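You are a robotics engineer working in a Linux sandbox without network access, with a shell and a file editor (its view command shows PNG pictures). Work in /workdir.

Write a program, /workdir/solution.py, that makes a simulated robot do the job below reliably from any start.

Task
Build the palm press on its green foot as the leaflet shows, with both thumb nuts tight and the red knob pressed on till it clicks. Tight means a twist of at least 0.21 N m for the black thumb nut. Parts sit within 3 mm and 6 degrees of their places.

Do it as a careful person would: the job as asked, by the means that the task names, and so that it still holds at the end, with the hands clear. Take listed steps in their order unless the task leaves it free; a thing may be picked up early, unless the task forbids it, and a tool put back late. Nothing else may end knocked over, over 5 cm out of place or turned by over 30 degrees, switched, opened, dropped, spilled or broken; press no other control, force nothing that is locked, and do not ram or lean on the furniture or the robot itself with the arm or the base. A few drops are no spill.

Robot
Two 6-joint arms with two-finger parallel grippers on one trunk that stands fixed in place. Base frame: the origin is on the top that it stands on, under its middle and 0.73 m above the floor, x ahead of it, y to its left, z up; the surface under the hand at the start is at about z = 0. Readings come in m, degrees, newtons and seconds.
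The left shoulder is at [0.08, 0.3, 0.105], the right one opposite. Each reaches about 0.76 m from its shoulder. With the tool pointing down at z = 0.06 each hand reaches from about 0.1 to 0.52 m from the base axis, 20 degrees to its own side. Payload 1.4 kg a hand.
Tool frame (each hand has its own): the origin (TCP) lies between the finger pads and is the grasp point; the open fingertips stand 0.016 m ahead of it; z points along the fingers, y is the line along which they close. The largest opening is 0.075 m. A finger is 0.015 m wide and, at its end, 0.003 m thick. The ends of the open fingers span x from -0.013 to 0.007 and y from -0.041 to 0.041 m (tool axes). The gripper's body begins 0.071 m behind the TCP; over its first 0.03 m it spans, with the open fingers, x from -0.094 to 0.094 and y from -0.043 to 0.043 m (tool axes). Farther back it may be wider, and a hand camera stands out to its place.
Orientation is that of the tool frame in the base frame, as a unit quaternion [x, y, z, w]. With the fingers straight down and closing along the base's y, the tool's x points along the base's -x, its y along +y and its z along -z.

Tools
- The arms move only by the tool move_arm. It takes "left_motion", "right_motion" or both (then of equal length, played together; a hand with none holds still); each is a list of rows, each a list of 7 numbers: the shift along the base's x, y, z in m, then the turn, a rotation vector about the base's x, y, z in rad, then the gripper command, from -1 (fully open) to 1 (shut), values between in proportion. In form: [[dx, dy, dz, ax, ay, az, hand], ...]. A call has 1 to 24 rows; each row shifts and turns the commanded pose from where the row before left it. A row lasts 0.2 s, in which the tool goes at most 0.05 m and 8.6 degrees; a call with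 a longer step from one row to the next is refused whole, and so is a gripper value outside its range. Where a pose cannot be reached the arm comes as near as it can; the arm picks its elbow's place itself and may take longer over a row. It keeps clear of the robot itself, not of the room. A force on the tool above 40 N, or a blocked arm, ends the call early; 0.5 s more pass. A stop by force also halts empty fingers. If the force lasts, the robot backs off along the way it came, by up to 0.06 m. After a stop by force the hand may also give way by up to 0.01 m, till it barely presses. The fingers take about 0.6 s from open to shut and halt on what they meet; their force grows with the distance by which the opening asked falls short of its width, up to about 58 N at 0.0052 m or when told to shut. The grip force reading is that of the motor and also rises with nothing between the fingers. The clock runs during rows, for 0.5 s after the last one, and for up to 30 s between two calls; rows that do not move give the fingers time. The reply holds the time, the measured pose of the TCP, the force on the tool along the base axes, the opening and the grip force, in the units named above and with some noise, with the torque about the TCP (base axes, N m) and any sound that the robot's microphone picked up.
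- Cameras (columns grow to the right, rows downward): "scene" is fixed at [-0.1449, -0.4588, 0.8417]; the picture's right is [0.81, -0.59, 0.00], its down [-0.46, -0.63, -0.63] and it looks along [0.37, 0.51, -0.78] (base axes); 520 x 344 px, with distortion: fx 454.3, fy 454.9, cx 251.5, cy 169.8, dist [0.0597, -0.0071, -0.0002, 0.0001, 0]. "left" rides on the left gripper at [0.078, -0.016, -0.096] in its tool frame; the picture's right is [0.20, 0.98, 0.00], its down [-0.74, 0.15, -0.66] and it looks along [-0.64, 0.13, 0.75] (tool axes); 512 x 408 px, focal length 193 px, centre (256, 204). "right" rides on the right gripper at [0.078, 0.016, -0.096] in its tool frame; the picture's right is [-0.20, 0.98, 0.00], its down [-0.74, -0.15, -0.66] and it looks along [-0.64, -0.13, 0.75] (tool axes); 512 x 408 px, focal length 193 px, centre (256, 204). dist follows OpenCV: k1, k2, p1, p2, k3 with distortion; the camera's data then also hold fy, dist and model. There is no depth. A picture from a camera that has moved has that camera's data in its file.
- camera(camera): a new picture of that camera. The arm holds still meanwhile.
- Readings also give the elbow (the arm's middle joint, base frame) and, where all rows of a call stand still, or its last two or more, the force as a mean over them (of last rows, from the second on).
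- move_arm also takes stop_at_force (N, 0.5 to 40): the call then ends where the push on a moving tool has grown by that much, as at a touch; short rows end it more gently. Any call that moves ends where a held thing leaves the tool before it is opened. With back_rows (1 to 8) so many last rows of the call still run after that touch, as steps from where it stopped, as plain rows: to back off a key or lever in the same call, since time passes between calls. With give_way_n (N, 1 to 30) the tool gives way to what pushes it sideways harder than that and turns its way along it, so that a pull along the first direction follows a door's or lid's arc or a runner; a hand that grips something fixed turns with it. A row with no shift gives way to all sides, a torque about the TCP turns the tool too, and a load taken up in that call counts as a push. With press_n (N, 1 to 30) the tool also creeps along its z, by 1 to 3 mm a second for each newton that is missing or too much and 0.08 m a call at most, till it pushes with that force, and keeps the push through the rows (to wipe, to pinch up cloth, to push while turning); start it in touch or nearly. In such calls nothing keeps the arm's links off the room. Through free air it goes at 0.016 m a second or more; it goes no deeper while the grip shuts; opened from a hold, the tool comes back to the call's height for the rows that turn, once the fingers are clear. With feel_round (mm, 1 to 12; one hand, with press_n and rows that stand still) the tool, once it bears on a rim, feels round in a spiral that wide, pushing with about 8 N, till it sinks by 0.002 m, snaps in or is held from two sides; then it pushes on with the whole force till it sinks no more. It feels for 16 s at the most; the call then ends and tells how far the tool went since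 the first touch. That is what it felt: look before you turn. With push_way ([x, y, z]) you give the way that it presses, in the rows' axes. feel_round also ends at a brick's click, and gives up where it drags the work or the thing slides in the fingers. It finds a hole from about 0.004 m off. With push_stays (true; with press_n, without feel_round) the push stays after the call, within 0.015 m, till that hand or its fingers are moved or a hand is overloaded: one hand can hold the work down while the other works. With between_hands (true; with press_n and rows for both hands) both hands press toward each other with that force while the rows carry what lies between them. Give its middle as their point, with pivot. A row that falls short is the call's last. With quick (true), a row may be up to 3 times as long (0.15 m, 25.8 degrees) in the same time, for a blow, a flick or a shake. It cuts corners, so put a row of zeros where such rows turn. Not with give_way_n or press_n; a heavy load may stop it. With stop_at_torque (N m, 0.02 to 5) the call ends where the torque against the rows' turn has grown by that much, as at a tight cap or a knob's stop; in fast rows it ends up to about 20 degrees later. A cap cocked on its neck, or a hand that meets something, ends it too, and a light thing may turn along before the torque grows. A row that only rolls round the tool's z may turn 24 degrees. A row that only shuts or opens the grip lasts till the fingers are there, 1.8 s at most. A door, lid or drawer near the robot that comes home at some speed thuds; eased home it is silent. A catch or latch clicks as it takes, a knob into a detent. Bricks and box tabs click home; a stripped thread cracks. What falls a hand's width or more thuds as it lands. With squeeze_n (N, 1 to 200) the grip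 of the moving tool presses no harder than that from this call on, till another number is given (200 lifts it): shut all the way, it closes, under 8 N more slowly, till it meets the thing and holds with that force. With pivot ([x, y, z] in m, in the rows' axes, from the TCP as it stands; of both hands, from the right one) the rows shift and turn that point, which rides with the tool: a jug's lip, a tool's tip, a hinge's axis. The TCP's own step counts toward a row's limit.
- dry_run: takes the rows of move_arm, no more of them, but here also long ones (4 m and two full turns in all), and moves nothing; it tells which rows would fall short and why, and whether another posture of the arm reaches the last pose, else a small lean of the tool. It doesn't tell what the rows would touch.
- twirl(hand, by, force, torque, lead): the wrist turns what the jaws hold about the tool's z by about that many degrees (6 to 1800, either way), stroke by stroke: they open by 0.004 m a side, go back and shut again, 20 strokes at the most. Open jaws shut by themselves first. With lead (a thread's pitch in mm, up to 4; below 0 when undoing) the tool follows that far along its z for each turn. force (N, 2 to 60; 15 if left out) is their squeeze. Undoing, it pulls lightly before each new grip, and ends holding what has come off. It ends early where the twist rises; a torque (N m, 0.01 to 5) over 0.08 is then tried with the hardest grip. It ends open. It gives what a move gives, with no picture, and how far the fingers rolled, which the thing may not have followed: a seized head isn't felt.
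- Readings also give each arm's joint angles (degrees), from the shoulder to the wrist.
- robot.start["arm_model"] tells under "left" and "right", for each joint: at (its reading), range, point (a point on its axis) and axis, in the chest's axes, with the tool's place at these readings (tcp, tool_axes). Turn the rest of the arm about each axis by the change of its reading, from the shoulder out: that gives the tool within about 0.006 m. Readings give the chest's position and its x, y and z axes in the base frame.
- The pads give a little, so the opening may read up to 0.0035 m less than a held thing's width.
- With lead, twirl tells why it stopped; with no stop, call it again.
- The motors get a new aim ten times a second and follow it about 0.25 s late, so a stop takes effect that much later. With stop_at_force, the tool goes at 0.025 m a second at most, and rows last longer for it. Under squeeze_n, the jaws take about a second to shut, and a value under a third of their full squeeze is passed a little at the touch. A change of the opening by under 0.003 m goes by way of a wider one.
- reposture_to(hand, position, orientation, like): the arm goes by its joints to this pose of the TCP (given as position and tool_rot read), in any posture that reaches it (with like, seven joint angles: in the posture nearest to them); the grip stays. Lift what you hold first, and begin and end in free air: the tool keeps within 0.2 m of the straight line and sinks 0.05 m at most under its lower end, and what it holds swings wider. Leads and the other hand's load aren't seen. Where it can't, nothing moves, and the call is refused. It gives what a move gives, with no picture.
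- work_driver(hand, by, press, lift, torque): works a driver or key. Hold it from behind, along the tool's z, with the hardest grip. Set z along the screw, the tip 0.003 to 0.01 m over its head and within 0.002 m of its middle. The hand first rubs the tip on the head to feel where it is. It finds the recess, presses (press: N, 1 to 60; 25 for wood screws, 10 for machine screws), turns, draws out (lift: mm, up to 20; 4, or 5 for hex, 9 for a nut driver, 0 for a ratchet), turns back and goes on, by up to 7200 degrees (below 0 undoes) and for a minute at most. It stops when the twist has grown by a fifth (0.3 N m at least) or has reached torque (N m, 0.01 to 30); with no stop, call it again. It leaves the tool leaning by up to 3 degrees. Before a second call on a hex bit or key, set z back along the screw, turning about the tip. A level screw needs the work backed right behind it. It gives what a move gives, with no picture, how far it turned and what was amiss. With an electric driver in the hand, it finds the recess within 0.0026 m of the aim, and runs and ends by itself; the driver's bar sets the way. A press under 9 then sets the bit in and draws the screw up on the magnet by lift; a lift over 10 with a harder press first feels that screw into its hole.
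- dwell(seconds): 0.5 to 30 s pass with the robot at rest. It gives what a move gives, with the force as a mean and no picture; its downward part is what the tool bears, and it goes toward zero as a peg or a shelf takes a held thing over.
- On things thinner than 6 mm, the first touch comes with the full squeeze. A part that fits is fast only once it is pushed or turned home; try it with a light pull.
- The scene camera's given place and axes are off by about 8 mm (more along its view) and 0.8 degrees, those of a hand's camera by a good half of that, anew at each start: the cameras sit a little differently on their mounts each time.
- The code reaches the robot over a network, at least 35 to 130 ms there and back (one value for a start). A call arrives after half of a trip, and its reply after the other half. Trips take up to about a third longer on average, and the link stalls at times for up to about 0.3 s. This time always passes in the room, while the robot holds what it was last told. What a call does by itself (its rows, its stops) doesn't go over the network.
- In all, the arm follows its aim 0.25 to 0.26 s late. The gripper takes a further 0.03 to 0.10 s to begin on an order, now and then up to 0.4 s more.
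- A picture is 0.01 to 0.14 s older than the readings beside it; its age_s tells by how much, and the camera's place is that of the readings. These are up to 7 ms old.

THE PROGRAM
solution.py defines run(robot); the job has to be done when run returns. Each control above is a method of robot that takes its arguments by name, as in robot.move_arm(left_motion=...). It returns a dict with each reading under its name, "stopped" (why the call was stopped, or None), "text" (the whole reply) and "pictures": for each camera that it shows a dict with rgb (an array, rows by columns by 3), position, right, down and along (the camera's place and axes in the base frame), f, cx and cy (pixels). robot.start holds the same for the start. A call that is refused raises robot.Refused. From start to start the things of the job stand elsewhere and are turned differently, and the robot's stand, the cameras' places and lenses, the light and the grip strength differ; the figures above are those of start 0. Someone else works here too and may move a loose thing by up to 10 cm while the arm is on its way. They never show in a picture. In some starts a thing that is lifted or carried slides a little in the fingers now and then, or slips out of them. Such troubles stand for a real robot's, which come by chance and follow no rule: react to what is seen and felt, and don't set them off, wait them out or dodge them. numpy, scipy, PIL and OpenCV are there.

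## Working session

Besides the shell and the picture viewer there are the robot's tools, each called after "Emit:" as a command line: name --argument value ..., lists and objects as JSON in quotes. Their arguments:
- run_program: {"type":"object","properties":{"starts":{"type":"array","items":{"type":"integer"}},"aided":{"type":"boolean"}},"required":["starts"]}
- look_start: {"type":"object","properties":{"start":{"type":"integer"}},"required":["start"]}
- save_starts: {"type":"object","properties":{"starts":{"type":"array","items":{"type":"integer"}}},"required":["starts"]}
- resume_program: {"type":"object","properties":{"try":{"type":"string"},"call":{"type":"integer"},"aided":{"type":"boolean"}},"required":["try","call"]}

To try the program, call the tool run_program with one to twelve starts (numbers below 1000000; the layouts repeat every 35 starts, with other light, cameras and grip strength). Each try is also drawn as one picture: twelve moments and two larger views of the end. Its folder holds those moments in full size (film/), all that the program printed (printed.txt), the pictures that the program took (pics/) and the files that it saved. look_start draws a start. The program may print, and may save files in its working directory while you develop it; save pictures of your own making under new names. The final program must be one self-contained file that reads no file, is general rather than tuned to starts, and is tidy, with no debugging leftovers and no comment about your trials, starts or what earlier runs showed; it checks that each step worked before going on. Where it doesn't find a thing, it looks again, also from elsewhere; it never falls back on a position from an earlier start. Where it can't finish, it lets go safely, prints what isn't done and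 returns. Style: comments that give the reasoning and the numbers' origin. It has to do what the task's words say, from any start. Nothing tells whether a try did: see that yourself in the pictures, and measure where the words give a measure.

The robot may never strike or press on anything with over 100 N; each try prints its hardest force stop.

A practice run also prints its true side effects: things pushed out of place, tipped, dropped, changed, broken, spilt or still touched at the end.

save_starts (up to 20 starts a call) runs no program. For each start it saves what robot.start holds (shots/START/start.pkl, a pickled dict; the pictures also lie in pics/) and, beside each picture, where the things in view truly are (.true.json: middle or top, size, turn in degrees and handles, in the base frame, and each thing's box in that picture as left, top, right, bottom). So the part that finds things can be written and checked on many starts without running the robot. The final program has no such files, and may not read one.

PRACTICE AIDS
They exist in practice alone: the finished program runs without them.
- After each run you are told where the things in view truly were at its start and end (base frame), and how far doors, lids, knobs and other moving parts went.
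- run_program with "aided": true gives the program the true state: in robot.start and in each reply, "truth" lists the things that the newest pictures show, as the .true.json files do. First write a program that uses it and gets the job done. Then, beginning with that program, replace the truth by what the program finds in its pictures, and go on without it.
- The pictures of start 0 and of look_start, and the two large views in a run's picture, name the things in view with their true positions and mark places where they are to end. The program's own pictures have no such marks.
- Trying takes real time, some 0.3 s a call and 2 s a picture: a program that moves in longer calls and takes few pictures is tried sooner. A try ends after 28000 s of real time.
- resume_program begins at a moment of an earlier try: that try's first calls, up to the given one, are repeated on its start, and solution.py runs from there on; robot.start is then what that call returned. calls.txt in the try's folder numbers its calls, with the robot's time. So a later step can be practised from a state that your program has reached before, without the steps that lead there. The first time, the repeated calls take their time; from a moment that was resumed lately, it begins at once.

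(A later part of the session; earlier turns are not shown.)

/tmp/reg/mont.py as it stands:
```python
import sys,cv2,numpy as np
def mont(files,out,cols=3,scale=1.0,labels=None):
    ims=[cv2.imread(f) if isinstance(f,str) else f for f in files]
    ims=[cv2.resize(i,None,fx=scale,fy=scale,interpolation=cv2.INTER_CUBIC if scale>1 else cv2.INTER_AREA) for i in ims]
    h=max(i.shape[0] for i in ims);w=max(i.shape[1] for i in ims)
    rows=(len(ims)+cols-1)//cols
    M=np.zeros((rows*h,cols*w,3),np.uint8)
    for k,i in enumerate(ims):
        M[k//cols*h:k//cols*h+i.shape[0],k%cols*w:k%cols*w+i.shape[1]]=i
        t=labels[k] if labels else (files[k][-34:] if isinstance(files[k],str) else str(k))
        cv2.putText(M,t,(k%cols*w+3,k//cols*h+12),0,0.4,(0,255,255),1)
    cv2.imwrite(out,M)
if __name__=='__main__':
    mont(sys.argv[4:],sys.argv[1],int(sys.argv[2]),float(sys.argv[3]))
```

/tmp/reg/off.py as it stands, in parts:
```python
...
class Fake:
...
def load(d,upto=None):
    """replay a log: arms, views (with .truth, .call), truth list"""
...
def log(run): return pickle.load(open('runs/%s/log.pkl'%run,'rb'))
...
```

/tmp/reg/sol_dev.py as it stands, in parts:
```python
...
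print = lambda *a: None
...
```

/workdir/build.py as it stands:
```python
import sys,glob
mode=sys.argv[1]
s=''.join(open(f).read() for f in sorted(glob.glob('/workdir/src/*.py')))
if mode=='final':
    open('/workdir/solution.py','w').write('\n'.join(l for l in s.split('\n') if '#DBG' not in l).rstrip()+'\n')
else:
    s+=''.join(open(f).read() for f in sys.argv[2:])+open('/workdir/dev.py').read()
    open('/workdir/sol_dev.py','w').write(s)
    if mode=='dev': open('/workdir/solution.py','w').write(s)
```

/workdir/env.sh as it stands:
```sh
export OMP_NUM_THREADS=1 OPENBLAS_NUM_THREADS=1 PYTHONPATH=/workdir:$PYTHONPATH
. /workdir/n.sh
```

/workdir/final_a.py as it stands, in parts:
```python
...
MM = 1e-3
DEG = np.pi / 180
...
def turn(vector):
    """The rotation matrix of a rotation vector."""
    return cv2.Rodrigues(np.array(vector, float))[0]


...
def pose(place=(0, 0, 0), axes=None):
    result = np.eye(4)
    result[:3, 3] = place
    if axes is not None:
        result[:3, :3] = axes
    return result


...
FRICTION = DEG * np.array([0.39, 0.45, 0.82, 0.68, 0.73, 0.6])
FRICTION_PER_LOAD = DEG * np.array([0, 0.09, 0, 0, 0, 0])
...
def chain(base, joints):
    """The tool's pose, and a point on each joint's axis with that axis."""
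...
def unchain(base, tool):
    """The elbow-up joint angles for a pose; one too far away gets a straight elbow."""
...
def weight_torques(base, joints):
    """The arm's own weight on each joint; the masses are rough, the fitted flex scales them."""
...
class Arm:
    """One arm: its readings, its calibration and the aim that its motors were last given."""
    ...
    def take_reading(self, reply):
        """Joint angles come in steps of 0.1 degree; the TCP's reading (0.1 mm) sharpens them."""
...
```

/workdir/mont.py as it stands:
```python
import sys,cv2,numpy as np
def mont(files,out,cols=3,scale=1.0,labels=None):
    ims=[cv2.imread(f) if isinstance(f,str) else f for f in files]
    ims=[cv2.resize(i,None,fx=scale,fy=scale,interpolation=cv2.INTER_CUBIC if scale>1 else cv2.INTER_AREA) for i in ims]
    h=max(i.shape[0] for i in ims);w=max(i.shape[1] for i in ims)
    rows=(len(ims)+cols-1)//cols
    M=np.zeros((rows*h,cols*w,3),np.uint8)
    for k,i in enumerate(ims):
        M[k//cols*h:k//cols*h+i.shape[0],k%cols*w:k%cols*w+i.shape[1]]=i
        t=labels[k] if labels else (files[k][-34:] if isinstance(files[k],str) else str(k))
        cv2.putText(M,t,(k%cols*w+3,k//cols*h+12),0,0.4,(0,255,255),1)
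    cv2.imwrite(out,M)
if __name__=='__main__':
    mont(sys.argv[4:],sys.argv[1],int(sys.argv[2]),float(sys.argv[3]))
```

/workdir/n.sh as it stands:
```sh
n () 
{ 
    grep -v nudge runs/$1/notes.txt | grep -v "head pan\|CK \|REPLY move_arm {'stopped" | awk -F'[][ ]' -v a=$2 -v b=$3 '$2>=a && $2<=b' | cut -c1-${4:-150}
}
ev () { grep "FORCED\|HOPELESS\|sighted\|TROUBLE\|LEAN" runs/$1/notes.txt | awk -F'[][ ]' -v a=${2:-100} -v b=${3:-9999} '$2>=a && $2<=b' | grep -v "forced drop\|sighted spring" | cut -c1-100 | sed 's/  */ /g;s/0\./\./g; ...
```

```bash
cd /workdir && . ./env.sh && n 038_start224 90 200 150 | grep -v -E "CK|held|receiver|errors|fingers" | tail -62; sed -n 1,40p off.py
```

```text
[91 125s] calibrated [16, 15] [[ 0.017 -1.     0.     0.289] [ 1.     0.017  0.     0.056]]
[91 125s] sighted knob [0.212 0.014 0.016] 1.000 0.579 0.508 34
[91 125s] sighted nut [ 0.297 -0.069  0.007] 1.000 0.561 0.523 34
[91 125s] sighted nut [0.41  0.105 0.007] 1.000 0.515 0.487 34
[91 125s] sighted ram [0.333 0.193 0.049] 1.000 0.422 0.532 34
[91 125s] sighted sleeve [ 0.271 -0.147  0.038] 1.000 0.419 0.475 34
[91 125s] sighted sleeve [0.151 0.163 0.038] 1.000 0.442 0.434 34
[91 125s] sighted bridge [ 0.149 -0.101  0.012] 1.000 0.528 0.353 34
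[91 125s] sighted die [0.388 0.29  0.01 ] 1.000 0.465 0.248 34
[91 125s] hinted spring [ 0.408 -0.096  0.014] 1.000 0.136 0.439 34
[93 143s] travel right [ 0.497 -0.165  0.14 ] safety 1.000 18 0 False
[97 149s] travel right [ 0.338 -0.224  0.14 ] safety 1.000 8 0 False
[101 153s] travel right [ 0.303 -0.092  0.14 ] safety 1.000 31 0 False
[104 162s] sighted spring [ 0.408 -0.095  0.014] 1.000 0.218 0.400 3
[104 162s] grasp die 0.310 left [ 0.  0. 23.] 30.000 True
[105 162s] travel right [ 0.32 -0.32  0.37] safety 1.000 22 0 False
[110 185s] travel left [0.388 0.289 0.055] safety 1.000 23 0 False
[113 192s] measure die [-2.9  0.8 -0.2] 0.484 []
[116 196s] homed 1 [0.288 0.508 1.199]
[117 198s] gripped die 25.200 53.800
[120 199s] travel left [0.288 0.056 0.065] safety 1.000 28 0 False
[127 210s] travel left [0.249 0.286 0.19 ] safety 1.000 9 0 False
[131 214s] travel left [0.203 0.174 0.19 ] safety 1.000 9 0 False
[135 218s] travel left [0.365 0.255 0.14 ] safety 1.000 30 0 False
[138 226s] sighted die [0.419 0.211 0.01 ] 1.000 0.407 0.294 3
[138 226s] grasp die 0.277 left [ 0.  0. 23.] 20.000 True
[142 239s] travel left [0.419 0.211 0.055] safety 1.000 28 0 False
[145 247s] measure die [-1.6  1.6 -0.2] 0.447 []
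[149 253s] homed 2 [-0.092 -0.733 -0.209]
[150 255s] gripped die 24.500 54.400
[153 256s] travel left [0.288 0.056 0.067] safety 1.000 22 0 False
[160 267s] homed 1 [ 0.007 -0.279 -1.056]
[160 267s] hover [ 1.4   -0.225 12.861] [-0.088  0.386  0.263]
[161 269s] tap die 0 5.819 [-2.0, 1.5, -0.7]
[162 270s] home die 0 -0.510 [3.7, -1.5, -1.2]
[166 274s] measure die [-1.6  0.8 -0.1] 0.478 []
[166 274s] grasp sleeve 0.878 right [ 0.  0. 50.] -20.000 True
[167 274s] travel left [0.325 0.31  0.383] safety 1.000 17 0 False
[172 285s] travel right [ 0.268 -0.149  0.111] safety 1.000 12 0 False
[174 289s] measure sleeve [-1.2  0.8 -0.2] 0.461 []
[180 297s] homed 4 [ 0.368 -0.167 -0.189]
[181 299s] gripped sleeve 20.900 53.900
[184 300s] travel right [0.285 0.003 0.195] safety 1.000 18 0 False
[193 313s] homed 4 [ 0.116 -0.074  0.221]
[193 313s] hover [ -0.261  -0.12  108.779] [-0.266  0.461  0.085]
[194 315s] tap sleeve 0 7.474 [-0.7, -2.1, -2.2]
[195 318s] home sleeve 0 -0.452 [-0.5, -0.7, 3.0]
[199 323s] measure sleeve [-1.5  0.6  0. ] 0.404 []
[199 323s] grasp sleeve 0.844 right [ 0.  0. 50.] -30.000 True
import pickle,json,sys,time,glob
sys.tracebacklimit=-3
import sol_dev
from sol_dev import *
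from mont import mont
KIND={'brass nest die':'die','spacer sleeve':'sleeve','green press bridge':'bridge','return spring':'spring','steel ram':'ram','black thumb nut':'nut','red palm knob':'knob'}
class Fake:
    def __init__(s,start): s.start=start
    def __reduce__(s): return (str,('robot',))
def load(d,upto=None):
    """replay a log: arms, views (with .truth, .call), truth list"""
    L=pickle.load(open(d+'/log.pkl','rb'))[:upto]
    R=Fake(L[0][2]); arms={n:Arm(R,n) for n in ('left','right')}; views=[]; truth={}
    for i,(n,k,r) in enumerate(L):
        if isinstance(r,str): continue
        for t in r.get('truth') or []: truth[t['name'],tuple(t['centre'])]=t
        if n=='move_arm':
            for a in arms.values():
                if a.name+'_motion' in k:
                    T=chain(a.base,a.aim)[0]
                    for row in k[a.name+'_motion']: T=pose(T[:3,3]+row[:3],turn(row[3:6])@T[:3,:3])
                    a.aim=unchain(a.base,T); a.take_reading(r)
        elif n=='reposture_to':
            a=arms[k['hand']]; a.aim=unchain(a.base,pose(k['position'],Rotation.from_quat(k['orientation']).as_matrix())); a.take_reading(r)
        elif n=='camera' and k['camera'] in arms:
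            v=View(arms[k['camera']],r['pictures'][k['camera']]); v.truth=r.get('truth'); v.call=i; views.append(v)
    return list(arms.values()),views,list(truth.values())
def draw(v,things,col=(0,255,255),S=1,im=None,frame=None,others=()):
    if im is None: im=cv2.resize(v.rgb[...,::-1],None,fx=S,fy=S,interpolation=cv2.INTER_CUBIC)
    for t in things:
        p,_=visible_edges(v,t,others)
        for u in v.project(p,frame): 
            x,y=np.rint((u+.5)*S-.5).astype(int)
            if 0<=x<im.shape[1] and 0<=y<im.shape[0]: im[y,x]=col
    return im
def to_room(foot,truth,true_foot=None):
    if not truth: return foot.frame@inverse(pose([round((foot.place[0]-.03)/.05)*.05+.03,round((foot.place[1]-.01)/.05)*.05+.01,0],turn(90*DEG*UP)))
    h=np.array([t for t in truth if t['name']=='ram holder'][0]['centre'])+(-.1,.215,0); h[2]=0
    if abs(h[1]-foot.place[1])>0.04: h[:2]=.28,.06
    return foot.frame@inverse(pose(h,turn(90*DEG*UP)))
```

```bash
cd /workdir && . ./env.sh && python3 build.py x && cat > t80.py <<'E'
from off import *
def offsets(d):
    L=pickle.load(open(d+'/log.pkl','rb')); R=Fake(L[0][2]); arms={n:Arm(R,n) for n in ('left','right')}; out=[]
    for i,(n,k,r) in enumerate(L):
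        if isinstance(r,str): continue
        if n=='move_arm':
            for a in arms.values():
                if a.name+'_motion' in k:
                    T=chain(a.base,a.aim)[0]; ext=[]
                    for row in k[a.name+'_motion']:
                        T=pose(T[:3,3]+row[:3],turn(row[3:6])@T[:3,:3]); ext.append(unchain(a.base,T))
                    a.aim=unchain(a.base,T); a.take_reading(r)
                    if r['stopped'] or 'out of reach' in r['text']: a.aim=a.joints
                    out.append((i,a.name,len(ext),(a.aim-a.joints)/DEG,a.joints/DEG,r['text']))
        elif n=='reposture_to':
            a=arms[k['hand']]; a.aim=unchain(a.base,pose(k['position'],Rotation.from_quat(k['orientation']).as_matrix())); a.take_reading(r)
            out.append((i,a.name,0,(a.aim-a.joints)/DEG,a.joints/DEG,r['text']))
    return out
if __name__=='__main__':
    np.set_printoptions(precision=1)
    for i,n,c,o,j,t in offsets('runs/'+sys.argv[1]):
        if n==sys.argv[2] and int(sys.argv[3])<=i<=int(sys.argv[4]): print(i,c,o,j.round(0))
E
python3 t80.py 038_start224 right 0 240
```

```text
3 5 [-0.1  0.3  0.6 -1.2 -0.3  0.5] [  0. -15.  96.  81.   0.  -1.]
4 0 [ 0.1  0.3  0.3 -0.5 -0.2  0. ] [ 15. -15.  97.  80.   0.  -0.]
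26 3 [ 0.3  0.5  0.7 -0.6 -0.4  0. ] [ 15. -15.  97.  80.  -0.  -0.]
28 13 [ 0.4 -0.7 -0.4  0.4  0.2  0.3] [ 40. -15.  97.  84.   1.  60.]
30 11 [ 0.   0.9 -0.9 -0.6 -0.2 -1. ] [-3.  0. 82. 84. -0. 40.]
32 9 [ 0.8 -0.5  1.   0.2 -1.   0.2] [ 10. -15.  97.  84. -20.  75.]
34 7 [ 0.5 -0.2  0.8 -0.8 -0.7  0.5] [ 10. -25. 105.  84. -20. 110.]
36 19 [ 0.3  0.3 -1.1 -0.1  0.7 -0.7] [ 38. -22. 103.  83.  20. -40.]
38 9 [-0.1  0.8 -1.2  0.5 -0.4 -0.8] [ 30.   0.  82.  84.  -0. -75.]
40 9 [-0.2 -0.2  0.4 -0.5  0.5 -0.7] [  15.  -25.  105.   84.   20. -110.]
42 6 [ 0.3  0.3 -0.9  0.6 -0.4  0. ] [ -11.  -15.   97.   84.   20. -111.]
44 12 [ 0.4 -0.7 -0.6 -0.8  0.7  0.5] [-10. -15.  97.  84.  20. -40.]
46 11 [-1.  -0.2  0.8 -2.2  0.4  1.7] [ -2. -38. 100.  46.  -1.  -1.]
71 17 [ 0.   0.3 -0.3  0.4  0.5 -0.8] [ 60.  30.  57.  78. -18. -85.]
74 8 [ 0.5 -0.6  0.8 -0.7 -0.7  0.4] [ 66. -32. 127.  45. -19. -83.]
77 11 [ 0.1  0.7 -1.1  0.4  0.7  0.3] [ 13. -14. 121.  54.  40. -59.]
80 14 [ 0.1  0.8 -0.9  0.7  0.6  0.7] [30. 14. 71. 81. 29. -9.]
83 21 [ 0.2 -1.1  1.  -0.9 -0.8  0.9] [ 96.  -9. 113.  49. -35.  39.]
86 9 [-0.4  0.7 -0.9  0.6  0.5  0.7] [77.  8. 85. 82. -0. 72.]
89 9 [-0.7 -0.2  0.8 -1.   0.9  1. ] [ 52. -28. 125.  43.  21.  82.]
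91 22 [-0.6  0.1 -0.9 -1.4 -0.8 -1.3] [ -3. -38. 100.  46.   0.   1.]
92 1 [-0.3  0.1 -0.6 -1.2 -0.2 -0.5] [ -3. -39. 100.  45.  -1.  -0.]
94 21 [-0.2  0.2  0.2 -0.1  0.7 -0.8] [  4.  43.  50.  83.  25. -65.]
96 1 [-0.2  0.2  0.2 -0.1  0.7 -0.8] [  4.  43.  50.  83.  25. -65.]
98 10 [-0.3  0.2  0.6 -0.6  0.7  0.4] [-12. -13. 128.  44.  40. -60.]
100 1 [-0.3  0.2  0.6 -0.5  0.7  0.4] [-12. -13. 128.  43.  40. -60.]
102 24 [ 0.1 -1.5  1.  -0.9 -1.   1.5] [33. 14. 79. 83.  7. 25.]
103 13 [ 0.3 -1.2  1.3 -1.   0.3  0.5] [49.  9. 91. 76.  0. 74.]
106 23 [ 1.3 -0.4  1.5 -2.3 -2.7 -1.4] [ -4. -38.  99.  46.   2.   1.]
171 1 [ 1.1 -0.4  1.3 -1.7 -1.5 -0.7] [ -4. -38. 100.  46.   1.   0.]
173 15 [-0.1 -0.4  1.2 -2.  -0.2 -0.6] [ 37. -12. 118.  56.  -0.  -4.]
175 5 [-0.2  0.5  1.  -1.7 -1.2 -0.1] [ 37. -12. 121.  52.  -0.  -3.]
176 7 [ 0.3  0.4  1.1 -1.8 -1.  -1.2] [ 37. -10. 129.  42.  -1.  -3.]
177 3 [-0.1 -0.   0.1 -1.8 -0.  -0.1] [ 37. -10. 129.  42.   0.  -3.]
178 3 [-0.1 -0.   0.  -1.8 -1.1 -0.1] [ 37. -10. 129.  42.  -0.  -3.]
179 3 [-0.1 -0.1  0.1 -1.9 -1.2 -0.1] [ 37. -10. 129.  42.  -0.  -3.]
180 3 [-0.1 -0.   0.1 -1.7 -1.1 -0. ] [ 37. -10. 129.  41.  -0.  -3.]
181 4 [-0.1 -0.   0.1 -1.7 -1.  -0. ] [ 37. -10. 129.  41.  -0.  -3.]
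182 4 [-0.2 -1.  -0.7 -0.5 -0.3 -0.1] [ 37. -11. 123.  50.  -0.  -3.]
185 19 [ 0.1 -1.4  1.7 -2.4  0.   0.1] [54. 18. 67. 76.  1. -1.]
187 5 [-0.1 -1.5  0.7 -1.5 -0.8 -0.9] [54. 17. 72. 72. -0. -2.]
189 3 [ 0.2 -1.8  1.2 -2.  -0.1 -0.1] [54. 17. 72. 72.  1. -2.]
190 3 [-0.  -1.8  0.1 -1.2 -0.9 -0. ] [54. 17. 72. 73.  0. -2.]
191 3 [-0.1 -1.7  0.1 -2.1 -0.8 -0. ] [54. 17. 72. 73.  0. -2.]
192 3 [-0.2 -1.7  0.  -2.2  0.3 -0. ] [54. 17. 72. 73.  1. -2.]
193 3 [-0.1 -1.7  0.3 -2.2 -0.8 -0. ] [54. 17. 72. 73.  0. -2.]
194 6 [-0.2  0.5  0.  -0.9 -0.2 -0. ] [54. 18. 72. 73.  0. -2.]
195 14 [ 0.1  0.4  1.4 -2.5 -0.8 -0.7] [54. 15. 99. 47.  0. -2.]
196 1 [ 0.  -0.2  0.2 -0.7 -0.3 -0.1] [54. 15. 99. 47.  0. -2.]
197 3 [ 0.  -0.2  0.2 -0.7 -0.4 -0.1] [54. 15. 99. 47.  0. -2.]
198 7 [-0.  -1.6 -0.1 -0.7 -0.7 -0.2] [54. 15. 86. 61. -0. -2.]
202 1 [ 0.  -1.5  0.  -0.8 -0.7 -0.2] [54. 15. 86. 61. -0. -2.]
204 12 [ 0.1 -1.7  1.2 -1.8 -1.  -1. ] [79. 26. 78. 47.  3.  3.]
206 4 [-0.4 -0.3  1.3 -1.9 -0.3 -0.9] [79. 26. 81. 44.  3.  3.]
207 7 [-0.2  0.7  1.5 -2.1 -0.7 -0.4] [79. 27. 88. 35.  2.  3.]
208 3 [-0.2 -0.2  0.3 -0.9 -0.7 -0.1] [79. 27. 88. 36.  1.  3.]
209 3 [-0.1 -1.5  0.2 -2.1  0.3 -0. ] [79. 27. 88. 35.  1.  3.]
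210 3 [-0.1 -0.4  0.2 -1.7 -0.1 -0. ] [79. 27. 88. 35.  1.  3.]
211 3 [-0.1 -1.5  0.2 -0.3  0.4 -0. ] [79. 27. 88. 36.  1.  3.]
212 3 [-0.1 -0.4  0.4 -2.8  0.2 -0. ] [79. 27. 88. 36.  2.  3.]
213 3 [-0.2 -0.3  0.2 -2.  -0.1 -0. ] [79. 27. 88. 35.  2.  3.]
214 4 [-0.2 -0.3  0.2 -1.9 -0.2 -0. ] [79. 27. 88. 35.  2.  3.]
215 4 [-0.3 -2.1  0.2 -1.3  0.2 -0.1] [79. 27. 82. 43.  2.  3.]
218 17 [-0.2 -2.   0.9 -2.1 -0.6 -0.9] [61. 29. 54. 68.  1.  1.]
220 4 [ 0.1 -2.6  2.3 -2.9  0.2 -0.9] [61. 29. 57. 66.  1.  1.]
222 3 [ 0.2 -2.5  2.1 -3.  -0.8 -0.9] [61. 28. 58. 65.  0.  1.]
223 3 [ 0.1 -2.2  0.3 -1.  -0.1 -0.1] [61. 28. 58. 66.  1.  1.]
224 3 [-0.2 -2.1  0.2 -2.7 -0.7 -0. ] [61. 28. 58. 65.  1.  1.]
225 3 [-0.  -2.1  0.2 -2.5 -0.9 -0. ] [61. 28. 58. 65.  1.  1.]
226 3 [-0.1 -0.7  0.3 -1.3  0.3 -0. ] [61. 28. 58. 67.  1.  1.]
227 3 [-0.1 -0.7  0.4 -1.3  0.3 -0. ] [61. 28. 58. 67.  1.  1.]
228 2 [ 0.2  0.8 -0.5  0.  -0.6 -0.1] [61. 31. 49. 73.  1.  1.]
229 0 [ 0.  -0.3  0.4 -1.1  0.  -0.1] [61. 31. 49. 74.  1.  1.]
231 18 [ 0.1  0.7  0.3 -1.   0.3 -0.6] [79. 27. 86. 39.  3.  3.]
233 4 [-0.1 -0.1  0.1 -0.8 -0.5 -0. ] [79. 27. 88. 36.  2.  3.]
234 4 [ 0.3  1.2  0.8 -1.5  0.5 -0. ] [79. 27. 88. 36.  3.  3.]
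235 1 [ 0.1  0.1 -0.1  0.1  0.1 -0. ] [79. 27. 88. 36.  2.  3.]
236 3 [ 0.1  0.1 -0.1  0.1  0.1 -0. ] [79. 27. 88. 36.  2.  3.]
237 7 [ 0.2 -1.3 -0.9  0.8  0.4  0.4] [79. 26. 77. 48.  3.  4.]
240 21 [-0.4 -0.2 -0.2  0.3 -0.  -0.6] [ -3. -38.  99.  45.  -1.  -0.]
```

```bash
cd /workdir && . ./env.sh && cat > t81.py <<'E'
from off import *
np.set_printoptions(precision=1)
d='runs/'+sys.argv[1]; want=list(map(int,sys.argv[2:]))
L=pickle.load(open(d+'/log.pkl','rb')); R=Fake(L[0][2]); arms={n:Arm(R,n) for n in ('left','right')}
for i,(n,k,r) in enumerate(L):
    if isinstance(r,str): continue
    if n=='move_arm':
        for a in arms.values():
            if a.name+'_motion' in k:
                T=chain(a.base,a.aim)[0]
                for row in k[a.name+'_motion']:
                    T=pose(T[:3,3]+row[:3],turn(row[3:6])@T[:3,:3])
                    if i in want: print('  ',unchain(a.base,T)/DEG,(T[:3,3]/MM).round(0))
                a.aim=unchain(a.base,T); a.take_reading(r)
                if r['stopped']: a.aim=a.joints
    elif n=='reposture_to':
        a=arms[k['hand']]; a.aim=unchain(a.base,pose(k['position'],Rotation.from_quat(k['orientation']).as_matrix()))
    if i in want: print(i,n,r['text'][:160].replace('\n',' | '))
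E
python3 t81.py 038_start224 101 102 103 105 106
```

```text
101 dry_run every row is in reach
   [-11.3 -14.8 122.4  49.9  39.  -61. ] [ 335. -218.  170.]
   [-10.7 -11.7 119.8  52.6  39.9 -56.9] [ 335. -215.  168.]
   [-10.   -8.6 117.2  55.4  40.8 -52.7] [ 335. -211.  167.]
   [ -8.4  -4.  112.1  60.8  39.2 -46.2] [ 335. -210.  164.]
   [ -6.6   0.5 106.9  66.1  38.5 -40. ] [ 334. -205.  164.]
   [ -4.6   4.6 101.8  71.   37.3 -34.2] [ 334. -201.  164.]
   [ -2.4   8.5  96.8  75.7  35.9 -28.8] [ 334. -197.  164.]
   [ -0.1  12.1  91.9  80.1  34.1 -23.7] [ 333. -192.  164.]
   [  2.4  15.5  87.2  84.1  32.2 -19. ] [ 332. -188.  164.]
   [  3.6  14.4  86.5  83.3  31.2 -16.8] [ 334. -186.  167.]
   [  4.9  13.4  85.9  82.4  30.1 -14.6] [ 335. -183.  171.]
   [  7.4  16.3  83.4  85.   27.9 -10.4] [ 331. -179.  163.]
   [ 8.7 14.8 83.3 83.7 26.8 -8.4] [ 332. -176.  167.]
   [10.  13.3 83.2 82.3 25.7 -6.4] [ 334. -174.  171.]
   [12.7 15.4 81.9 84.  23.4 -2.6] [ 330. -170.  163.]
   [14.  14.3 81.5 83.2 22.2 -0.7] [ 331. -167.  167.]
   [15.3 13.3 81.1 82.4 21.   1.2] [ 332. -165.  171.]
   [17.9 16.4 78.9 85.4 18.7  4.8] [ 328. -161.  163.]
   [20.5 13.5 81.  82.8 16.4  8.4] [ 325. -157.  165.]
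   [23.1 16.  78.1 84.9 14.2 12. ] [ 326. -152.  163.]
   [25.7 16.2 77.5 85.2 12.  15.6] [ 324. -147.  163.]
   [28.2 14.1 77.3 83.6  9.9 19.3] [ 327. -141.  172.]
   [30.7 13.6 79.4 83.1  7.9 23.1] [ 320. -139.  165.]
   [33.1 12.8 80.2 82.2  6.  26.9] [ 319. -134.  165.]
102 move_arm clock: 158.5 | left_position: [0.3203, 0.3137, 0.3659] | left_tool_rot: [-0.02, 0.805, 0.017, 0.593] | left_wrist_force: [-0.5, -1.4, 1.2] | left_torque: [-0.07, 0.08, 
   [35.3 15.6 77.6 84.7  4.2 30.9] [ 319. -129.  163.]
   [37.5 16.2 77.  85.5  2.7 35. ] [ 317. -124.  163.]
   [39.6 12.6 80.7 82.2  1.3 39.2] [ 314. -121.  165.]
   [41.6 14.6 80.8 83.9  0.1 43.7] [ 310. -119.  156.]
   [43.4 12.6 81.2 84.  -0.8 48.3] [ 306. -115.  166.]
   [45.  12.3 81.7 84.  -1.4 53.2] [ 305. -111.  166.]
   [46.5 11.8 82.4 82.5 -1.8 58.2] [ 307. -102.  165.]
   [47.7 11.3 83.1 82.4 -1.8 63.5] [304. -97. 165.]
   [48.7 10.8 83.8 82.4 -0.1 69. ] [299. -90. 164.]
   [49.5  8.4 86.6 80.1  0.6 74.7] [297. -85. 164.]
   [49.6  7.8 92.6 74.7  0.6 74.6] [296. -85. 140.]
   [49.6  7.8 92.6 74.7  0.6 74.6] [296. -85. 140.]
   [49.6  7.8 92.6 74.7  0.6 74.6] [296. -85. 140.]
103 move_arm clock: 161.7 | left_position: [0.3203, 0.3137, 0.3659] | left_tool_rot: [-0.019, 0.804, 0.016, 0.594] | left_wrist_force: [-0.1, 0.1, 0.0] | left_mean force: [0.28, -0.
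105 dry_run every row is in reach
   [49.2 10.2 84.9 81.5 -0.8 73.2] [301. -89. 163.]
   [47.1  9.1 83.7 82.5  1.5 72.1] [302. -94. 172.]
   [45.   8.  82.5 83.4  3.8 70.9] [ 303. -100.  181.]
   [41.1  7.5 80.6 84.8  6.9 68.5] [ 308. -111.  191.]
   [37.3  4.7 83.  82.   9.9 66. ] [ 313. -121.  194.]
   [33.5  3.7 80.2 83.9 12.8 63.4] [ 317. -132.  211.]
   [29.6  2.3 79.5 84.  15.5 60.8] [ 320. -143.  221.]
   [25.8  0.8 79.2 82.3 18.1 57.9] [ 329. -152.  232.]
   [22.1  2.4 76.9 85.4 20.5 54.9] [ 329. -164.  233.]
   [18.5 -1.2 79.1 82.7 22.7 51.6] [ 330. -176.  243.]
   [14.9 -3.6 79.9 81.1 24.6 48.1] [ 332. -187.  253.]
   [11.4 -6.2 81.1 79.1 26.2 44.4] [ 333. -198.  263.]
   [ 8.2 -9.  82.5 76.6 27.4 40.5] [ 334. -209.  272.]
   [  5.1 -11.9  84.2  73.8  28.2  36.3] [ 335. -220.  282.]
   [  2.2 -15.1  86.1  70.7  28.4  31.9] [ 335. -231.  291.]
   [ -0.4 -18.2  88.1  67.3  26.6  27.4] [ 336. -246.  300.]
   [ -2.7 -21.5  90.1  63.8  25.6  22.8] [ 335. -256.  310.]
   [ -4.5 -24.7  92.2  60.2  23.8  18.2] [ 334. -267.  319.]
   [ -5.8 -27.8  94.2  56.7  21.2  13.8] [ 333. -277.  329.]
   [ -6.5 -30.9  96.1  53.3  17.4   9.5] [ 331. -288.  338.]
   [ -5.7 -33.6  97.9  50.1  12.6   5.7] [ 328. -295.  348.]
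   [ -4.7 -36.2  99.4  47.    6.6   2.2] [ 326. -304.  358.]
   [ -2.8 -38.4 100.9  44.2  -0.7  -0.6] [ 323. -314.  367.]
106 move_arm clock: 183.9 | left_position: [0.3205, 0.3137, 0.3658] | left_tool_rot: [-0.019, 0.804, 0.016, 0.594] | left_wrist_force: [0.1, -0.8, -0.1] | left_torque: [-0.03, 0.04,
```

```bash
cd /workdir && . ./env.sh && cat > t82.py <<'E'
from off import *
np.set_printoptions(precision=2)
def excess(L,fn):
    R=Fake(L[0][2]); arms={n:Arm(R,n) for n in ('left','right')}; out=[]; T={n:chain(a.base,a.aim)[0] for n,a in arms.items()}
    for i,(n,k,r) in enumerate(L):
        if isinstance(r,str): continue
        if n=='move_arm':
            for a in arms.values():
                if a.name+'_motion' in k:
                    rows=np.array(k[a.name+'_motion']); t=T[a.name]
                    for row in fn(rows): t=pose(t[:3,3]+row[:3],turn(row[3:6])@t[:3,:3])
                    a.take_reading(r)
                    if r['stopped']: t=chain(a.base,a.joints)[0]
                    T[a.name]=t
                    if len(rows)>2 and not abs(rows[-2:,:6]).max()>1e-6 and rows[0,6]<.9 and i+1<len(L) and L[i+1][0]=='camera':
                        o=unchain(a.base,t)-a.joints; fr=FRICTION+FRICTION_PER_LOAD*abs(weight_torques(a.base,a.joints))
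                        out.append(np.r_[i,a.side,np.maximum(abs(o)-fr,0)*np.sign(o)/DEG])
        elif n=='reposture_to':
            T[k['hand']]=pose(k['position'],Rotation.from_quat(k['orientation']).as_matrix())
    return np.array(out)
F={'as is':lambda r:r,'rot4':lambda r:np.c_[r[:,:3],r[:,3:].round(4)],'rot3':lambda r:np.c_[r[:,:3],r[:,3:].round(3)]}
if __name__=='__main__':
  for d in sorted(glob.glob('runs/038_start*')):
    L=pickle.load(open(d+'/log.pkl','rb')); s=d[-3:]
    for n,f in F.items():
        e=excess(L,f); s+='  %s rms %.2f max %.2f'%(n,np.sqrt((e[:,2:]**2).mean()),abs(e[:,2:]).max())
    e=excess(L,F['as is']); print(s,[int(x[0]) for x in e if abs(x[2:]).max()>.75])
E
python3 t82.py
```

```text
210  as is rms 0.28 max 3.37  rot4 rms 0.28 max 3.29  rot3 rms 0.31 max 3.72 [21, 114, 574, 590]
211  as is rms 0.12 max 0.57  rot4 rms 0.13 max 0.64  rot3 rms 0.16 max 0.95 []
212  as is rms 0.12 max 0.76  rot4 rms 0.13 max 0.85  rot3 rms 0.17 max 0.81 [497]
214  as is rms 0.16 max 0.95  rot4 rms 0.16 max 0.99  rot3 rms 0.24 max 1.39 [83]
216  as is rms 0.15 max 0.89  rot4 rms 0.15 max 0.92  rot3 rms 0.19 max 1.01 [212]
217  as is rms 0.21 max 0.91  rot4 rms 0.21 max 0.89  rot3 rms 0.24 max 1.44 [80, 90, 226]
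218  as is rms 0.12 max 0.63  rot4 rms 0.13 max 0.65  rot3 rms 0.17 max 0.80 []
220  as is rms 0.16 max 0.63  rot4 rms 0.16 max 0.63  rot3 rms 0.21 max 0.94 []
221  as is rms 0.18 max 1.27  rot4 rms 0.18 max 1.28  rot3 rms 0.21 max 1.34 [67, 74, 97]
224  as is rms 0.25 max 1.59  rot4 rms 0.25 max 1.59  rot3 rms 0.26 max 1.63 [61, 128, 173, 204]
225  as is rms 0.11 max 0.63  rot4 rms 0.11 max 0.66  rot3 rms 0.19 max 1.00 []
226  as is rms 0.16 max 0.99  rot4 rms 0.16 max 0.98  rot3 rms 0.23 max 1.17 [21, 42]
```

```bash
cd /workdir && . ./env.sh && python3 t80.py 038_start210 left 555 592; echo; python3 t80.py 038_start221 left 40 100; echo; python3 t80.py 038_start224 left 45 70; python3 - <<'E'
from off import *
L=pickle.load(open('runs/038_start224/log.pkl','rb'))
print([j['range'] for j in L[0][2]['arm_model']['right']['joints']] if 'joints' in L[0][2]['arm_model']['right'] else str(L[0][2]['arm_model']['right'])[:600])
E
```

```text
572 1 [ 0.   0.   0.7 -1.4  0.5  0.2] [  3. -38. 100.  46.   0.  -0.]
574 24 [ 0.1  2.8 -4.2  2.7  1.  -0. ] [-48.  54.  46.  72. -27.  95.]
576 4 [-0.1  3.1 -4.1  2.5  1.  -0.8] [-48.  54.  48.  71. -27.  95.]
577 5 [-0.   2.4 -1.7  1.2  1.  -0.8] [-48.  55.  52.  65. -27.  95.]
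578 4 [-0.   2.4 -1.7  1.3  1.  -0.8] [-48.  55.  52.  65. -27.  95.]
579 3 [-0.   2.4 -1.8  2.   1.  -0.8] [-48.  55.  52.  64. -27.  95.]
580 5 [ 0.3  2.7 -3.1  3.  -0.5 -0. ] [-48.  54.  46.  71. -27.  95.]
581 0 [-0.1  0.9 -0.5  0.6  0.1 -0. ] [-48.  54.  44.  72. -27.  95.]
583 21 [ 1.5  0.1  1.6 -2.7 -3.7 -1.8] [  2. -39.  99.  47.   3.   1.]

48 23 [-0.4 -0.4  0.8 -0.9 -0.5 -0.7] [-35. -25. 112.  58. -29. -93.]
51 9 [ 0.5  1.5 -1.5  0.7 -0.6  0.2] [-36.  19.  71.  82. -24. -74.]
54 11 [-0.2 -1.2  0.5 -0.4  1.   0.6] [-81.  20.  76.  78.  23. -67.]
57 8 [-0.6 -0.1  0.8  0.8  1.   1. ] [-91. -45. 132.  59.  22. -60.]
60 24 [ 0.3  0.4  0.5  0.5 -1.   0.6] [-21. -10. 105.  85. -18.   8.]
61 13 [-0.2 -0.5  0.5 -0.8 -1.   1.1] [ 15. -20. 125.  78. -43.  27.]
64 9 [ 0.1  0.7 -1.3  0.8  0.4  0.2] [-38.   4.  91.  82.  -2.  74.]
67 9 [ 0.1 -0.6  1.2 -1.5 -0.  -0.9] [-52. -30. 126.  42.  13.  75.]
69 11 [ 0.7  0.2 -1.  -1.4 -2.3 -1.8] [  3. -39. 100.  46.   2.   1.]
95 1 [ 0.4  0.2 -0.5 -0.9 -0.7 -0.5] [  3. -39.  99.  45.  -0.  -0.]
97 22 [-0.4  1.5  0.5 -1.9 -0.9  0.9] [-22. -14. 138.  67. -18.  52.]
99 5 [ 0.   0.7  0.5 -1.  -0.8 -0. ] [-22. -11. 141.  62. -18.  51.]
100 4 [-0.2  0.8  0.6 -1.  -0.1  0.8] [-22. -10. 142.  59. -18.  52.]

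48 23 [-0.4 -0.7  0.6 -0.7  0.5 -0.8] [ -30.  -21.  102.   81.  -26. -101.]
51 9 [ 0.   0.1 -0.6  0.6  1.   0.5] [-76.  23.  73.  79.  23. -68.]
54 8 [-0.3 -0.4  0.3  1.2  0.9  0.6] [-84. -43. 132.  56.  20. -62.]
57 24 [ 0.7 -1.   1.  -0.9 -1.3  0.6] [-18.  -8. 103.  84. -18.   9.]
58 14 [ 0.4 -0.3  1.1 -1.2 -1.4  0.7] [ 16. -21. 124.  75. -43.  32.]
61 9 [-0.2  1.5 -1.9  0.9  0.5  0.8] [-34.   5.  89.  82.  -2.  74.]
64 9 [-0.5 -0.5  0.8 -1.3  0.7 -0.4] [-47. -27. 125.  40.  13.  75.]
67 6 [-0.4  0.2 -0.1  0.7  0.9  0.7] [-68. -24. 102.  82.  24. 100.]
69 10 [ 1.   0.1  0.9 -2.3 -4.2 -2.5] [  2. -38. 100.  46.   3.   2.]
{'at': [0.44, 25.89, 0.0, 73.67, 81.72, 89.48, 0.74], 'range': [[-148.0, 173.0], [-88.0, 118.0], [0.0, 0.0], [2.0, 175.0], [-88.0, 88.0], [2.0, 178.0], [-118.0, 118.0]], 'point': [[0.06, -0.3, -0.0409], [0.08, -0.2998, 0.0], [0.08, -0.2998, 0.0], [0.1953, -0.2989, 0.2375], [0.4468, -0.297, 0.256], [0.4847, -0.2967, 0.1811], [0.4444, -0.2967, 0.1467]], 'axis': [[0.0, 0.0, 1.0], [-0.0077, 1.0, 0.0], [0.0, 0.0, 0.0], [-0.0077, 1.0, 0.0], [-0.0077, 1.0, 0.0], [-0.9997, -0.0077, 0.0224], [-0.0225, 0.0089, -0.9997]], 'slides': [False, False, False, False, False, False, False], 'tcp': [0.3974, -0.295
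```

```bash
cd /workdir && . ./env.sh && cat > t83.py <<'E'
from off import *
np.set_printoptions(precision=1)
for d in sorted(glob.glob('runs/038_start2[12][0145]')):
    L=pickle.load(open(d+'/log.pkl','rb'))
    M=[(i,n,k,r) for i,(n,k,r) in enumerate(L) if n in('move_arm','reposture_to') and not isinstance(r,str)]
    for j,(i,n,k,r) in enumerate(M):
        if r['stopped']:
            o='left' if 'right_motion' in k else 'right'
            print(d[-3:],i,o,r['stopped'][:90])
            for q in (j-2,j-1,j,j+1,j+3,j+8): print('   ',M[q][0],M[q][3][o+'_joint angles'],M[q][3][o+'_position'])
E
python3 t83.py | head -50
```

```text
210 106 right stopped in row 1 (left hand): the held thing left the tool; the commanded pose is now the 
    102 [-3.1, -38.3, 0.0, 99.3, 45.6, 89.8, 0.0] [0.3191, -0.3135, 0.3729]
    103 [-3.1, -38.3, 0.0, 99.3, 45.6, 89.8, 0.0] [0.3191, -0.3135, 0.373]
    106 [-3.1, -38.3, 0.0, 99.3, 45.6, 89.7, 0.0] [0.3191, -0.3132, 0.3728]
    107 [-3.1, -38.3, 0.0, 99.3, 45.6, 89.7, 0.0] [0.3191, -0.3132, 0.3728]
    109 [-3.1, -38.3, 0.0, 99.3, 45.6, 89.7, 0.0] [0.3191, -0.3132, 0.3728]
    116 [-3.1, -38.3, 0.0, 99.3, 45.6, 89.7, 0.0] [0.3191, -0.3132, 0.3729]
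210 550 left stopped in row 1 (right hand): the held thing left the tool; the commanded pose is now the
    547 [-3.0, -38.5, 0.0, 99.6, 45.9, 90.4, -0.1] [0.3179, 0.3144, 0.3702]
    548 [-3.0, -38.5, 0.0, 99.6, 45.9, 90.4, -0.1] [0.3179, 0.3143, 0.3701]
    550 [-3.0, -38.5, 0.0, 99.6, 45.9, 90.3, -0.1] [0.3179, 0.3144, 0.37]
    551 [-3.0, -38.5, 0.0, 99.6, 45.9, 90.3, -0.1] [0.3179, 0.3144, 0.37]
    553 [-3.0, -38.5, 0.0, 99.6, 45.9, 90.3, -0.1] [0.3179, 0.3144, 0.37]
    561 [-3.0, -38.5, 0.0, 99.6, 45.9, 90.3, -0.1] [0.3179, 0.3144, 0.37]
221 187 left stopped in row 10 (right hand): the held thing left the tool; the commanded pose is now th
    183 [-2.8, -38.7, 0.0, 100.8, 45.3, 90.4, -0.2] [0.319, 0.314, 0.3648]
    184 [-2.8, -38.9, 0.0, 101.0, 44.9, 90.4, -0.2] [0.3191, 0.3139, 0.3662]
    187 [-2.8, -38.9, 0.0, 101.0, 44.9, 90.4, -0.2] [0.3192, 0.3136, 0.366]
    188 [-2.7, -38.9, 0.0, 101.0, 44.9, 90.4, -0.2] [0.3192, 0.3136, 0.366]
    190 [-2.7, -38.9, 0.0, 101.0, 44.9, 90.4, -0.2] [0.3192, 0.3136, 0.366]
    198 [-2.8, -38.9, 0.0, 101.0, 44.9, 90.4, -0.2] [0.3192, 0.3136, 0.366]
221 367 right stopped in row 15 (left hand): the held thing left the tool; the commanded pose is now the
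    363 [-3.5, -38.1, 0.0, 98.8, 44.4, 90.4, 0.5] [0.3214, -0.3167, 0.3798]
    364 [-3.5, -38.1, 0.0, 98.8, 44.4, 90.4, 0.5] [0.3214, -0.3167, 0.3798]
    367 [-3.5, -38.1, 0.0, 98.8, 44.4, 90.3, 0.5] [0.3214, -0.3166, 0.3798]
    368 [-3.5, -38.1, 0.0, 98.8, 44.4, 90.3, 0.5] [0.3214, -0.3166, 0.3798]
    370 [-3.5, -38.1, 0.0, 98.8, 44.4, 90.3, 0.5] [0.3214, -0.3166, 0.3798]
    378 [-3.5, -38.1, 0.0, 98.8, 44.4, 90.3, 0.5] [0.3214, -0.3166, 0.3798]
224 121 right stopped in row 13 (left hand): the held thing left the tool; the commanded pose is now the
    117 [-3.9, -38.0, 0.0, 99.5, 45.9, 89.2, -0.1] [0.3196, -0.3156, 0.3687]
    118 [-3.9, -38.0, 0.0, 99.6, 45.9, 89.2, -0.1] [0.3196, -0.3155, 0.3686]
    121 [-3.9, -38.0, 0.0, 99.6, 45.9, 89.2, -0.1] [0.3196, -0.3157, 0.3684]
    122 [-4.0, -38.0, 0.0, 99.6, 45.9, 89.2, -0.1] [0.3197, -0.3156, 0.3684]
    124 [-4.0, -38.0, 0.0, 99.6, 45.9, 89.2, -0.1] [0.3197, -0.3156, 0.3684]
    132 [-3.9, -38.0, 0.0, 99.6, 45.9, 89.2, -0.1] [0.3197, -0.3156, 0.3684]
224 600 right stopped in row 2 (left hand): the held thing left the tool; the commanded pose is now the 
    597 [-3.7, -38.3, 0.0, 100.5, 44.8, 89.5, -0.2] [0.3215, -0.3153, 0.3671]
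    598 [-3.7, -38.3, 0.0, 100.5, 44.8, 89.5, -0.2] [0.3215, -0.3154, 0.367]
    600 [-3.7, -38.3, 0.0, 100.5, 44.8, 89.5, -0.1] [0.3215, -0.3153, 0.3669]
    601 [-3.7, -38.3, 0.0, 100.5, 44.8, 89.5, -0.1] [0.3215, -0.3153, 0.3669]
    603 [-3.7, -38.3, 0.0, 100.5, 44.8, 89.5, -0.1] [0.3215, -0.3153, 0.3669]
    611 [-3.7, -38.3, 0.0, 100.5, 44.8, 89.5, -0.1] [0.3215, -0.3153, 0.3669]
225 197 right stopped in row 14 (left hand): the held thing left the tool; the commanded pose is now the
    193 [-2.5, -38.4, 0.0, 99.7, 44.9, 90.5, 0.5] [0.3199, -0.3126, 0.3734]
    194 [-2.5, -38.4, 0.0, 99.7, 44.9, 90.5, 0.5] [0.3198, -0.3126, 0.3734]
    197 [-2.5, -38.4, 0.0, 99.6, 44.9, 90.5, 0.5] [0.3198, -0.3125, 0.3736]
    198 [-2.5, -38.4, 0.0, 99.6, 44.9, 90.5, 0.5] [0.3198, -0.3125, 0.3736]
    200 [-2.5, -38.4, 0.0, 99.6, 44.9, 90.5, 0.5] [0.3198, -0.3125, 0.3736]
    208 [-2.5, -38.4, 0.0, 99.6, 44.9, 90.5, 0.5] [0.3198, -0.3126, 0.3736]
```

```bash
cd /workdir && . ./env.sh && grep -n "does not go in" runs/038_start217/notes.txt runs/038_start226/notes.txt; grep -E "grasp knob|held knob|hover \[|tap knob|receiver|TROUBLE|press |measure knob" runs/038_start217/notes.txt | awk '/grasp knob/{f=1} f' | cut -c1-120; grep -E "grasp nut|held nut|hover \[|tap nut|receiver|TROUBLE|measure nut" runs/038_start226/notes.txt | awk '/grasp nut/{f=1} f' | head -62 | cut -c1-120
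```

```text
runs/038_start217/notes.txt:339:[612 1027s] TROUBLE the knob does not go in
runs/038_start226/notes.txt:236:[434 734s] TROUBLE the nut does not go in
[533 921s] grasp knob 0.841 left [ 0.  0. 21.] -40.000 True
[542 934s] measure knob [-1.1 -1.1 -0.2] 0.496 []
[551 945s] held knob [-0.   0.   0.3  0.  -0.2  0. ] 0.459 []
[554 950s] held knob [-0.3  0.1  0.1  0.   0.1  0. ] 0.423 []
[556 952s] held knob [-0.8  0.1  0.2 -0.  -0.1  0. ] 0.410 []
[556 952s] receiver [ 0.06   0.268 -0.381]
[561 959s] hover [ 0.186 -0.026 15.091] [ 0.078 -0.036  0.232]
[562 961s] tap knob 0 2.778 [-0.2, -0.1, 0.6]
[570 971s] hover [-0.839 -0.211 15.963] [-0.349  0.047 -0.289]
[571 972s] tap knob 1 1.116 [-0.2, 0.4, 0.3]
[576 979s] hover [-0.357  0.374 15.003] [-0.147  0.108 -0.28 ]
[577 981s] tap knob 2 1.532 [-1.0, 1.6, 0.2]
[579 982s] held knob [-0.7  0.   0.1 -0.   0.1 -0. ] 0.395 []
[579 982s] receiver [ 0.356  0.426 -0.418]
[583 988s] hover [ 0.051 -0.577 14.194] [-0.073 -0.063 -0.202]
[584 989s] tap knob 3 2.586 [-1.0, 1.4, 0.2]
[586 992s] hover [-1.097  0.277 15.198] [-0.251  0.235 -0.14 ]
[587 994s] tap knob 4 0.274 [-0.1, 0.6, 0.2]
[591 999s] hover [ 1.174  0.309 15.767] [-0.112 -0.176 -0.28 ]
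[592 1001s] tap knob 5 -0.310 [0.2, 0.5, -0.1]
[594 1002s] held knob [-0.3 -0.   0.1 -0.  -0.  -0. ] 0.396 []
[594 1002s] receiver [ 0.277  0.359 -0.388]
[599 1009s] hover [-0.598 -1.567 15.743] [-0.589  0.087 -0.122]
[600 1010s] tap knob 6 1.152 [-0.7, 2.1, -0.2]
[605 1017s] hover [ 0.013  1.235 15.386] [ 0.003 -0.11   0.033]
[606 1019s] tap knob 7 0.266 [0.0, -1.2, 0.2]
[611 1025s] hover [ 1.287  0.141 14.731] [ 0.23  -0.16  -0.151]
[612 1027s] tap knob 8 1.205 [-0.8, 1.4, -0.1]
[612 1027s] TROUBLE the knob does not go in
[619 1037s] held knob [ 0.9 -0.1 -0.1 -0.  -0.2  0. ] 0.428 []
[625 1044s] measure knob [ 1.1 -3.7  0. ] 0.465 []
[625 1044s] grasp knob 0.763 right [-0.  0. 21.] 20.000 True
[633 1057s] measure knob [ 0.2  1.7 -0.1] 0.535 []
[639 1065s] held knob [ 1.  -0.2  0.1  0.  -0.1 -0. ] 0.502 []
[643 1074s] held knob [-0.6 -0.2  0.7  0.   0.5 -0. ] 0.458 []
[645 1076s] held knob [-0.3  0.   0.3  0.   0.4 -0. ] 0.469 []
[645 1076s] receiver [ 0.176 -0.001 -0.006]
[655 1089s] hover [-1.342 -0.819 14.056] [-0.695 -0.252  0.212]
[656 1090s] tap knob 0 6.094 [-0.9, -1.1, -0.5]
[657 1092s] press 3 -0.076 [0.9, 2.1, 2.9] 
[658 1093s] press 6 -4.456 [1.4, 2.4, 4.9] snap
[663 1098s] measure knob [ 1.1 -0.5  0.1] 0.572 []
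[202 311s] grasp nut 0.975 right [ 0.  0. 15.] -10.000 True
[208 319s] measure nut [-1.1 -0.2  0.1] 0.532 []
[216 328s] held nut [ 0.3 -0.  -0.1  0.   0.1  0. ] 0.475 []
[219 334s] held nut [ 0.2  0.1 -0.2 -0.  -0.   0. ] 0.426 []
[221 336s] held nut [ 0.1  0.  -0.1 -0.  -0.1  0. ] 0.374 []
[221 336s] receiver [ 0.222  0.    -0.191]
[227 344s] hover [ 0.161  0.135 11.446] [ 0.11  -0.278  0.089]
[228 345s] tap nut 0 3.907 [-0.7, -1.1, -1.5]
[233 350s] measure nut [ 0.3 -0.2 -0. ] 0.421 []
[318 553s] grasp nut 0.386 left [ 0.  0. 15.] 10.000 True
[326 565s] measure nut [ 8.5  0.2 -0. ] 0.000 []
[326 565s] TROUBLE the nut is not where it was expected
[363 631s] grasp nut 0.698 left [ 0.  0. 18.] -40.000 True
[370 650s] measure nut [ 0.4 -1.   0.3] 0.384 []
[376 657s] held nut [-3.5 -0.1  1.6 -0.  -0.1  0. ] 0.366 []
[379 662s] held nut [ 0.1 -0.  -0.1 -0.   0.5  0. ] 0.351 []
[381 664s] held nut [-0.2  0.   0.  -0.1  0.1 -0. ] 0.322 []
[381 664s] receiver [ 0.245  0.549 -0.035]
[382 666s] hover [-0.477  0.465 10.383] [-0.07   0.003 -0.031]
[383 668s] tap nut 0 -0.612 [-1.9, 2.7, 3.4]
[385 670s] hover [-0.816 -0.351 10.825] [-0.067  0.007 -0.187]
[386 672s] tap nut 1 -0.603 [-2.7, 3.2, 4.5]
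[391 678s] hover [ 0.128  1.439 11.086] [ 0.121 -0.273 -0.097]
[392 680s] tap nut 2 -0.695 [-1.0, 3.0, 3.9]
[394 682s] held nut [-0.5  0.1  0.1 -0.   0.1 -0. ] 0.307 []
[394 682s] receiver [-0.495  0.121  0.01 ]
[402 692s] hover [ 0.92  -0.251 11.127] [-0.102  0.106  0.063]
[403 693s] tap nut 3 -0.684 [-2.1, 1.9, 3.5]
[408 700s] hover [-1.44   0.179 10.805] [-0.136  0.35   0.033]
[409 702s] tap nut 4 -0.642 [-2.4, 2.8, 3.5]
[414 708s] hover [ 0.891  1.22  10.873] [ 0.136 -0.39   0.23 ]
[415 710s] tap nut 5 -0.691 [-1.3, 2.2, 3.3]
[417 711s] held nut [ 0. -0. -0. -0.  0. -0.] 0.309 []
[417 711s] receiver [-0.403  0.154 -0.14 ]
[421 716s] hover [-0.47  -0.389 10.408] [-0.309  0.187  0.099]
[422 718s] tap nut 6 -0.915 [-3.1, 3.7, 3.2]
[425 722s] hover [-1.014  0.952 10.752] [-0.172  0.272 -0.102]
[426 724s] tap nut 7 -0.441 [-3.8, 4.6, 3.7]
[433 732s] hover [ 1.216 -0.448 10.913] [-0.249 -0.007 -0.028]
[434 734s] tap nut 8 -0.799 [-3.5, 2.8, 3.3]
[434 734s] TROUBLE the nut does not go in
[440 743s] held nut [ 0.4 -0.1 -0.1 -0.  -0.3  0. ] 0.452 []
[446 750s] measure nut [4.1 2.1 0.3] 0.478 []
[446 750s] grasp nut 0.975 left [ 0.  0. 15.] -10.000 True
[452 756s] measure nut [-1.  -0.6 -0. ] 0.493 []
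[457 762s] held nut [ 1.1  0.2  0.  -0.   0.   0. ] 0.419 []
[460 767s] held nut [-0.2  0.   0.2 -0.   0.1  0. ] 0.460 []
[462 769s] held nut [-0.2 -0.   0.1 -0.   0.1 -0. ] 0.428 []
[462 769s] receiver [ 0.658  0.579 -0.14 ]
[466 774s] hover [-0.546  0.546 10.18 ] [-0.036 -0.123 -0.056]
[467 776s] tap nut 0 4.327 [-0.1, 0.2, 0.2]
[472 780s] measure nut [-0.4 -0.3 -0. ] 0.440 []
[590 1028s] receiver [ 0.486  0.488 -0.326]
[593 1032s] hover [-0.29  -0.244 12.221] [-0.17   0.005 -0.168]
[615 1057s] receiver [ 0.576  0.111 -0.204]
[619 1062s] hover [-0.54   0.254 63.305] [0.015 0.152 0.061]
[646 1104s] receiver [ 0.263 -0.193 -0.466]
[651 1111s] hover [ 0.021  0.116 14.842] [-0.413  0.022 -0.129]
```

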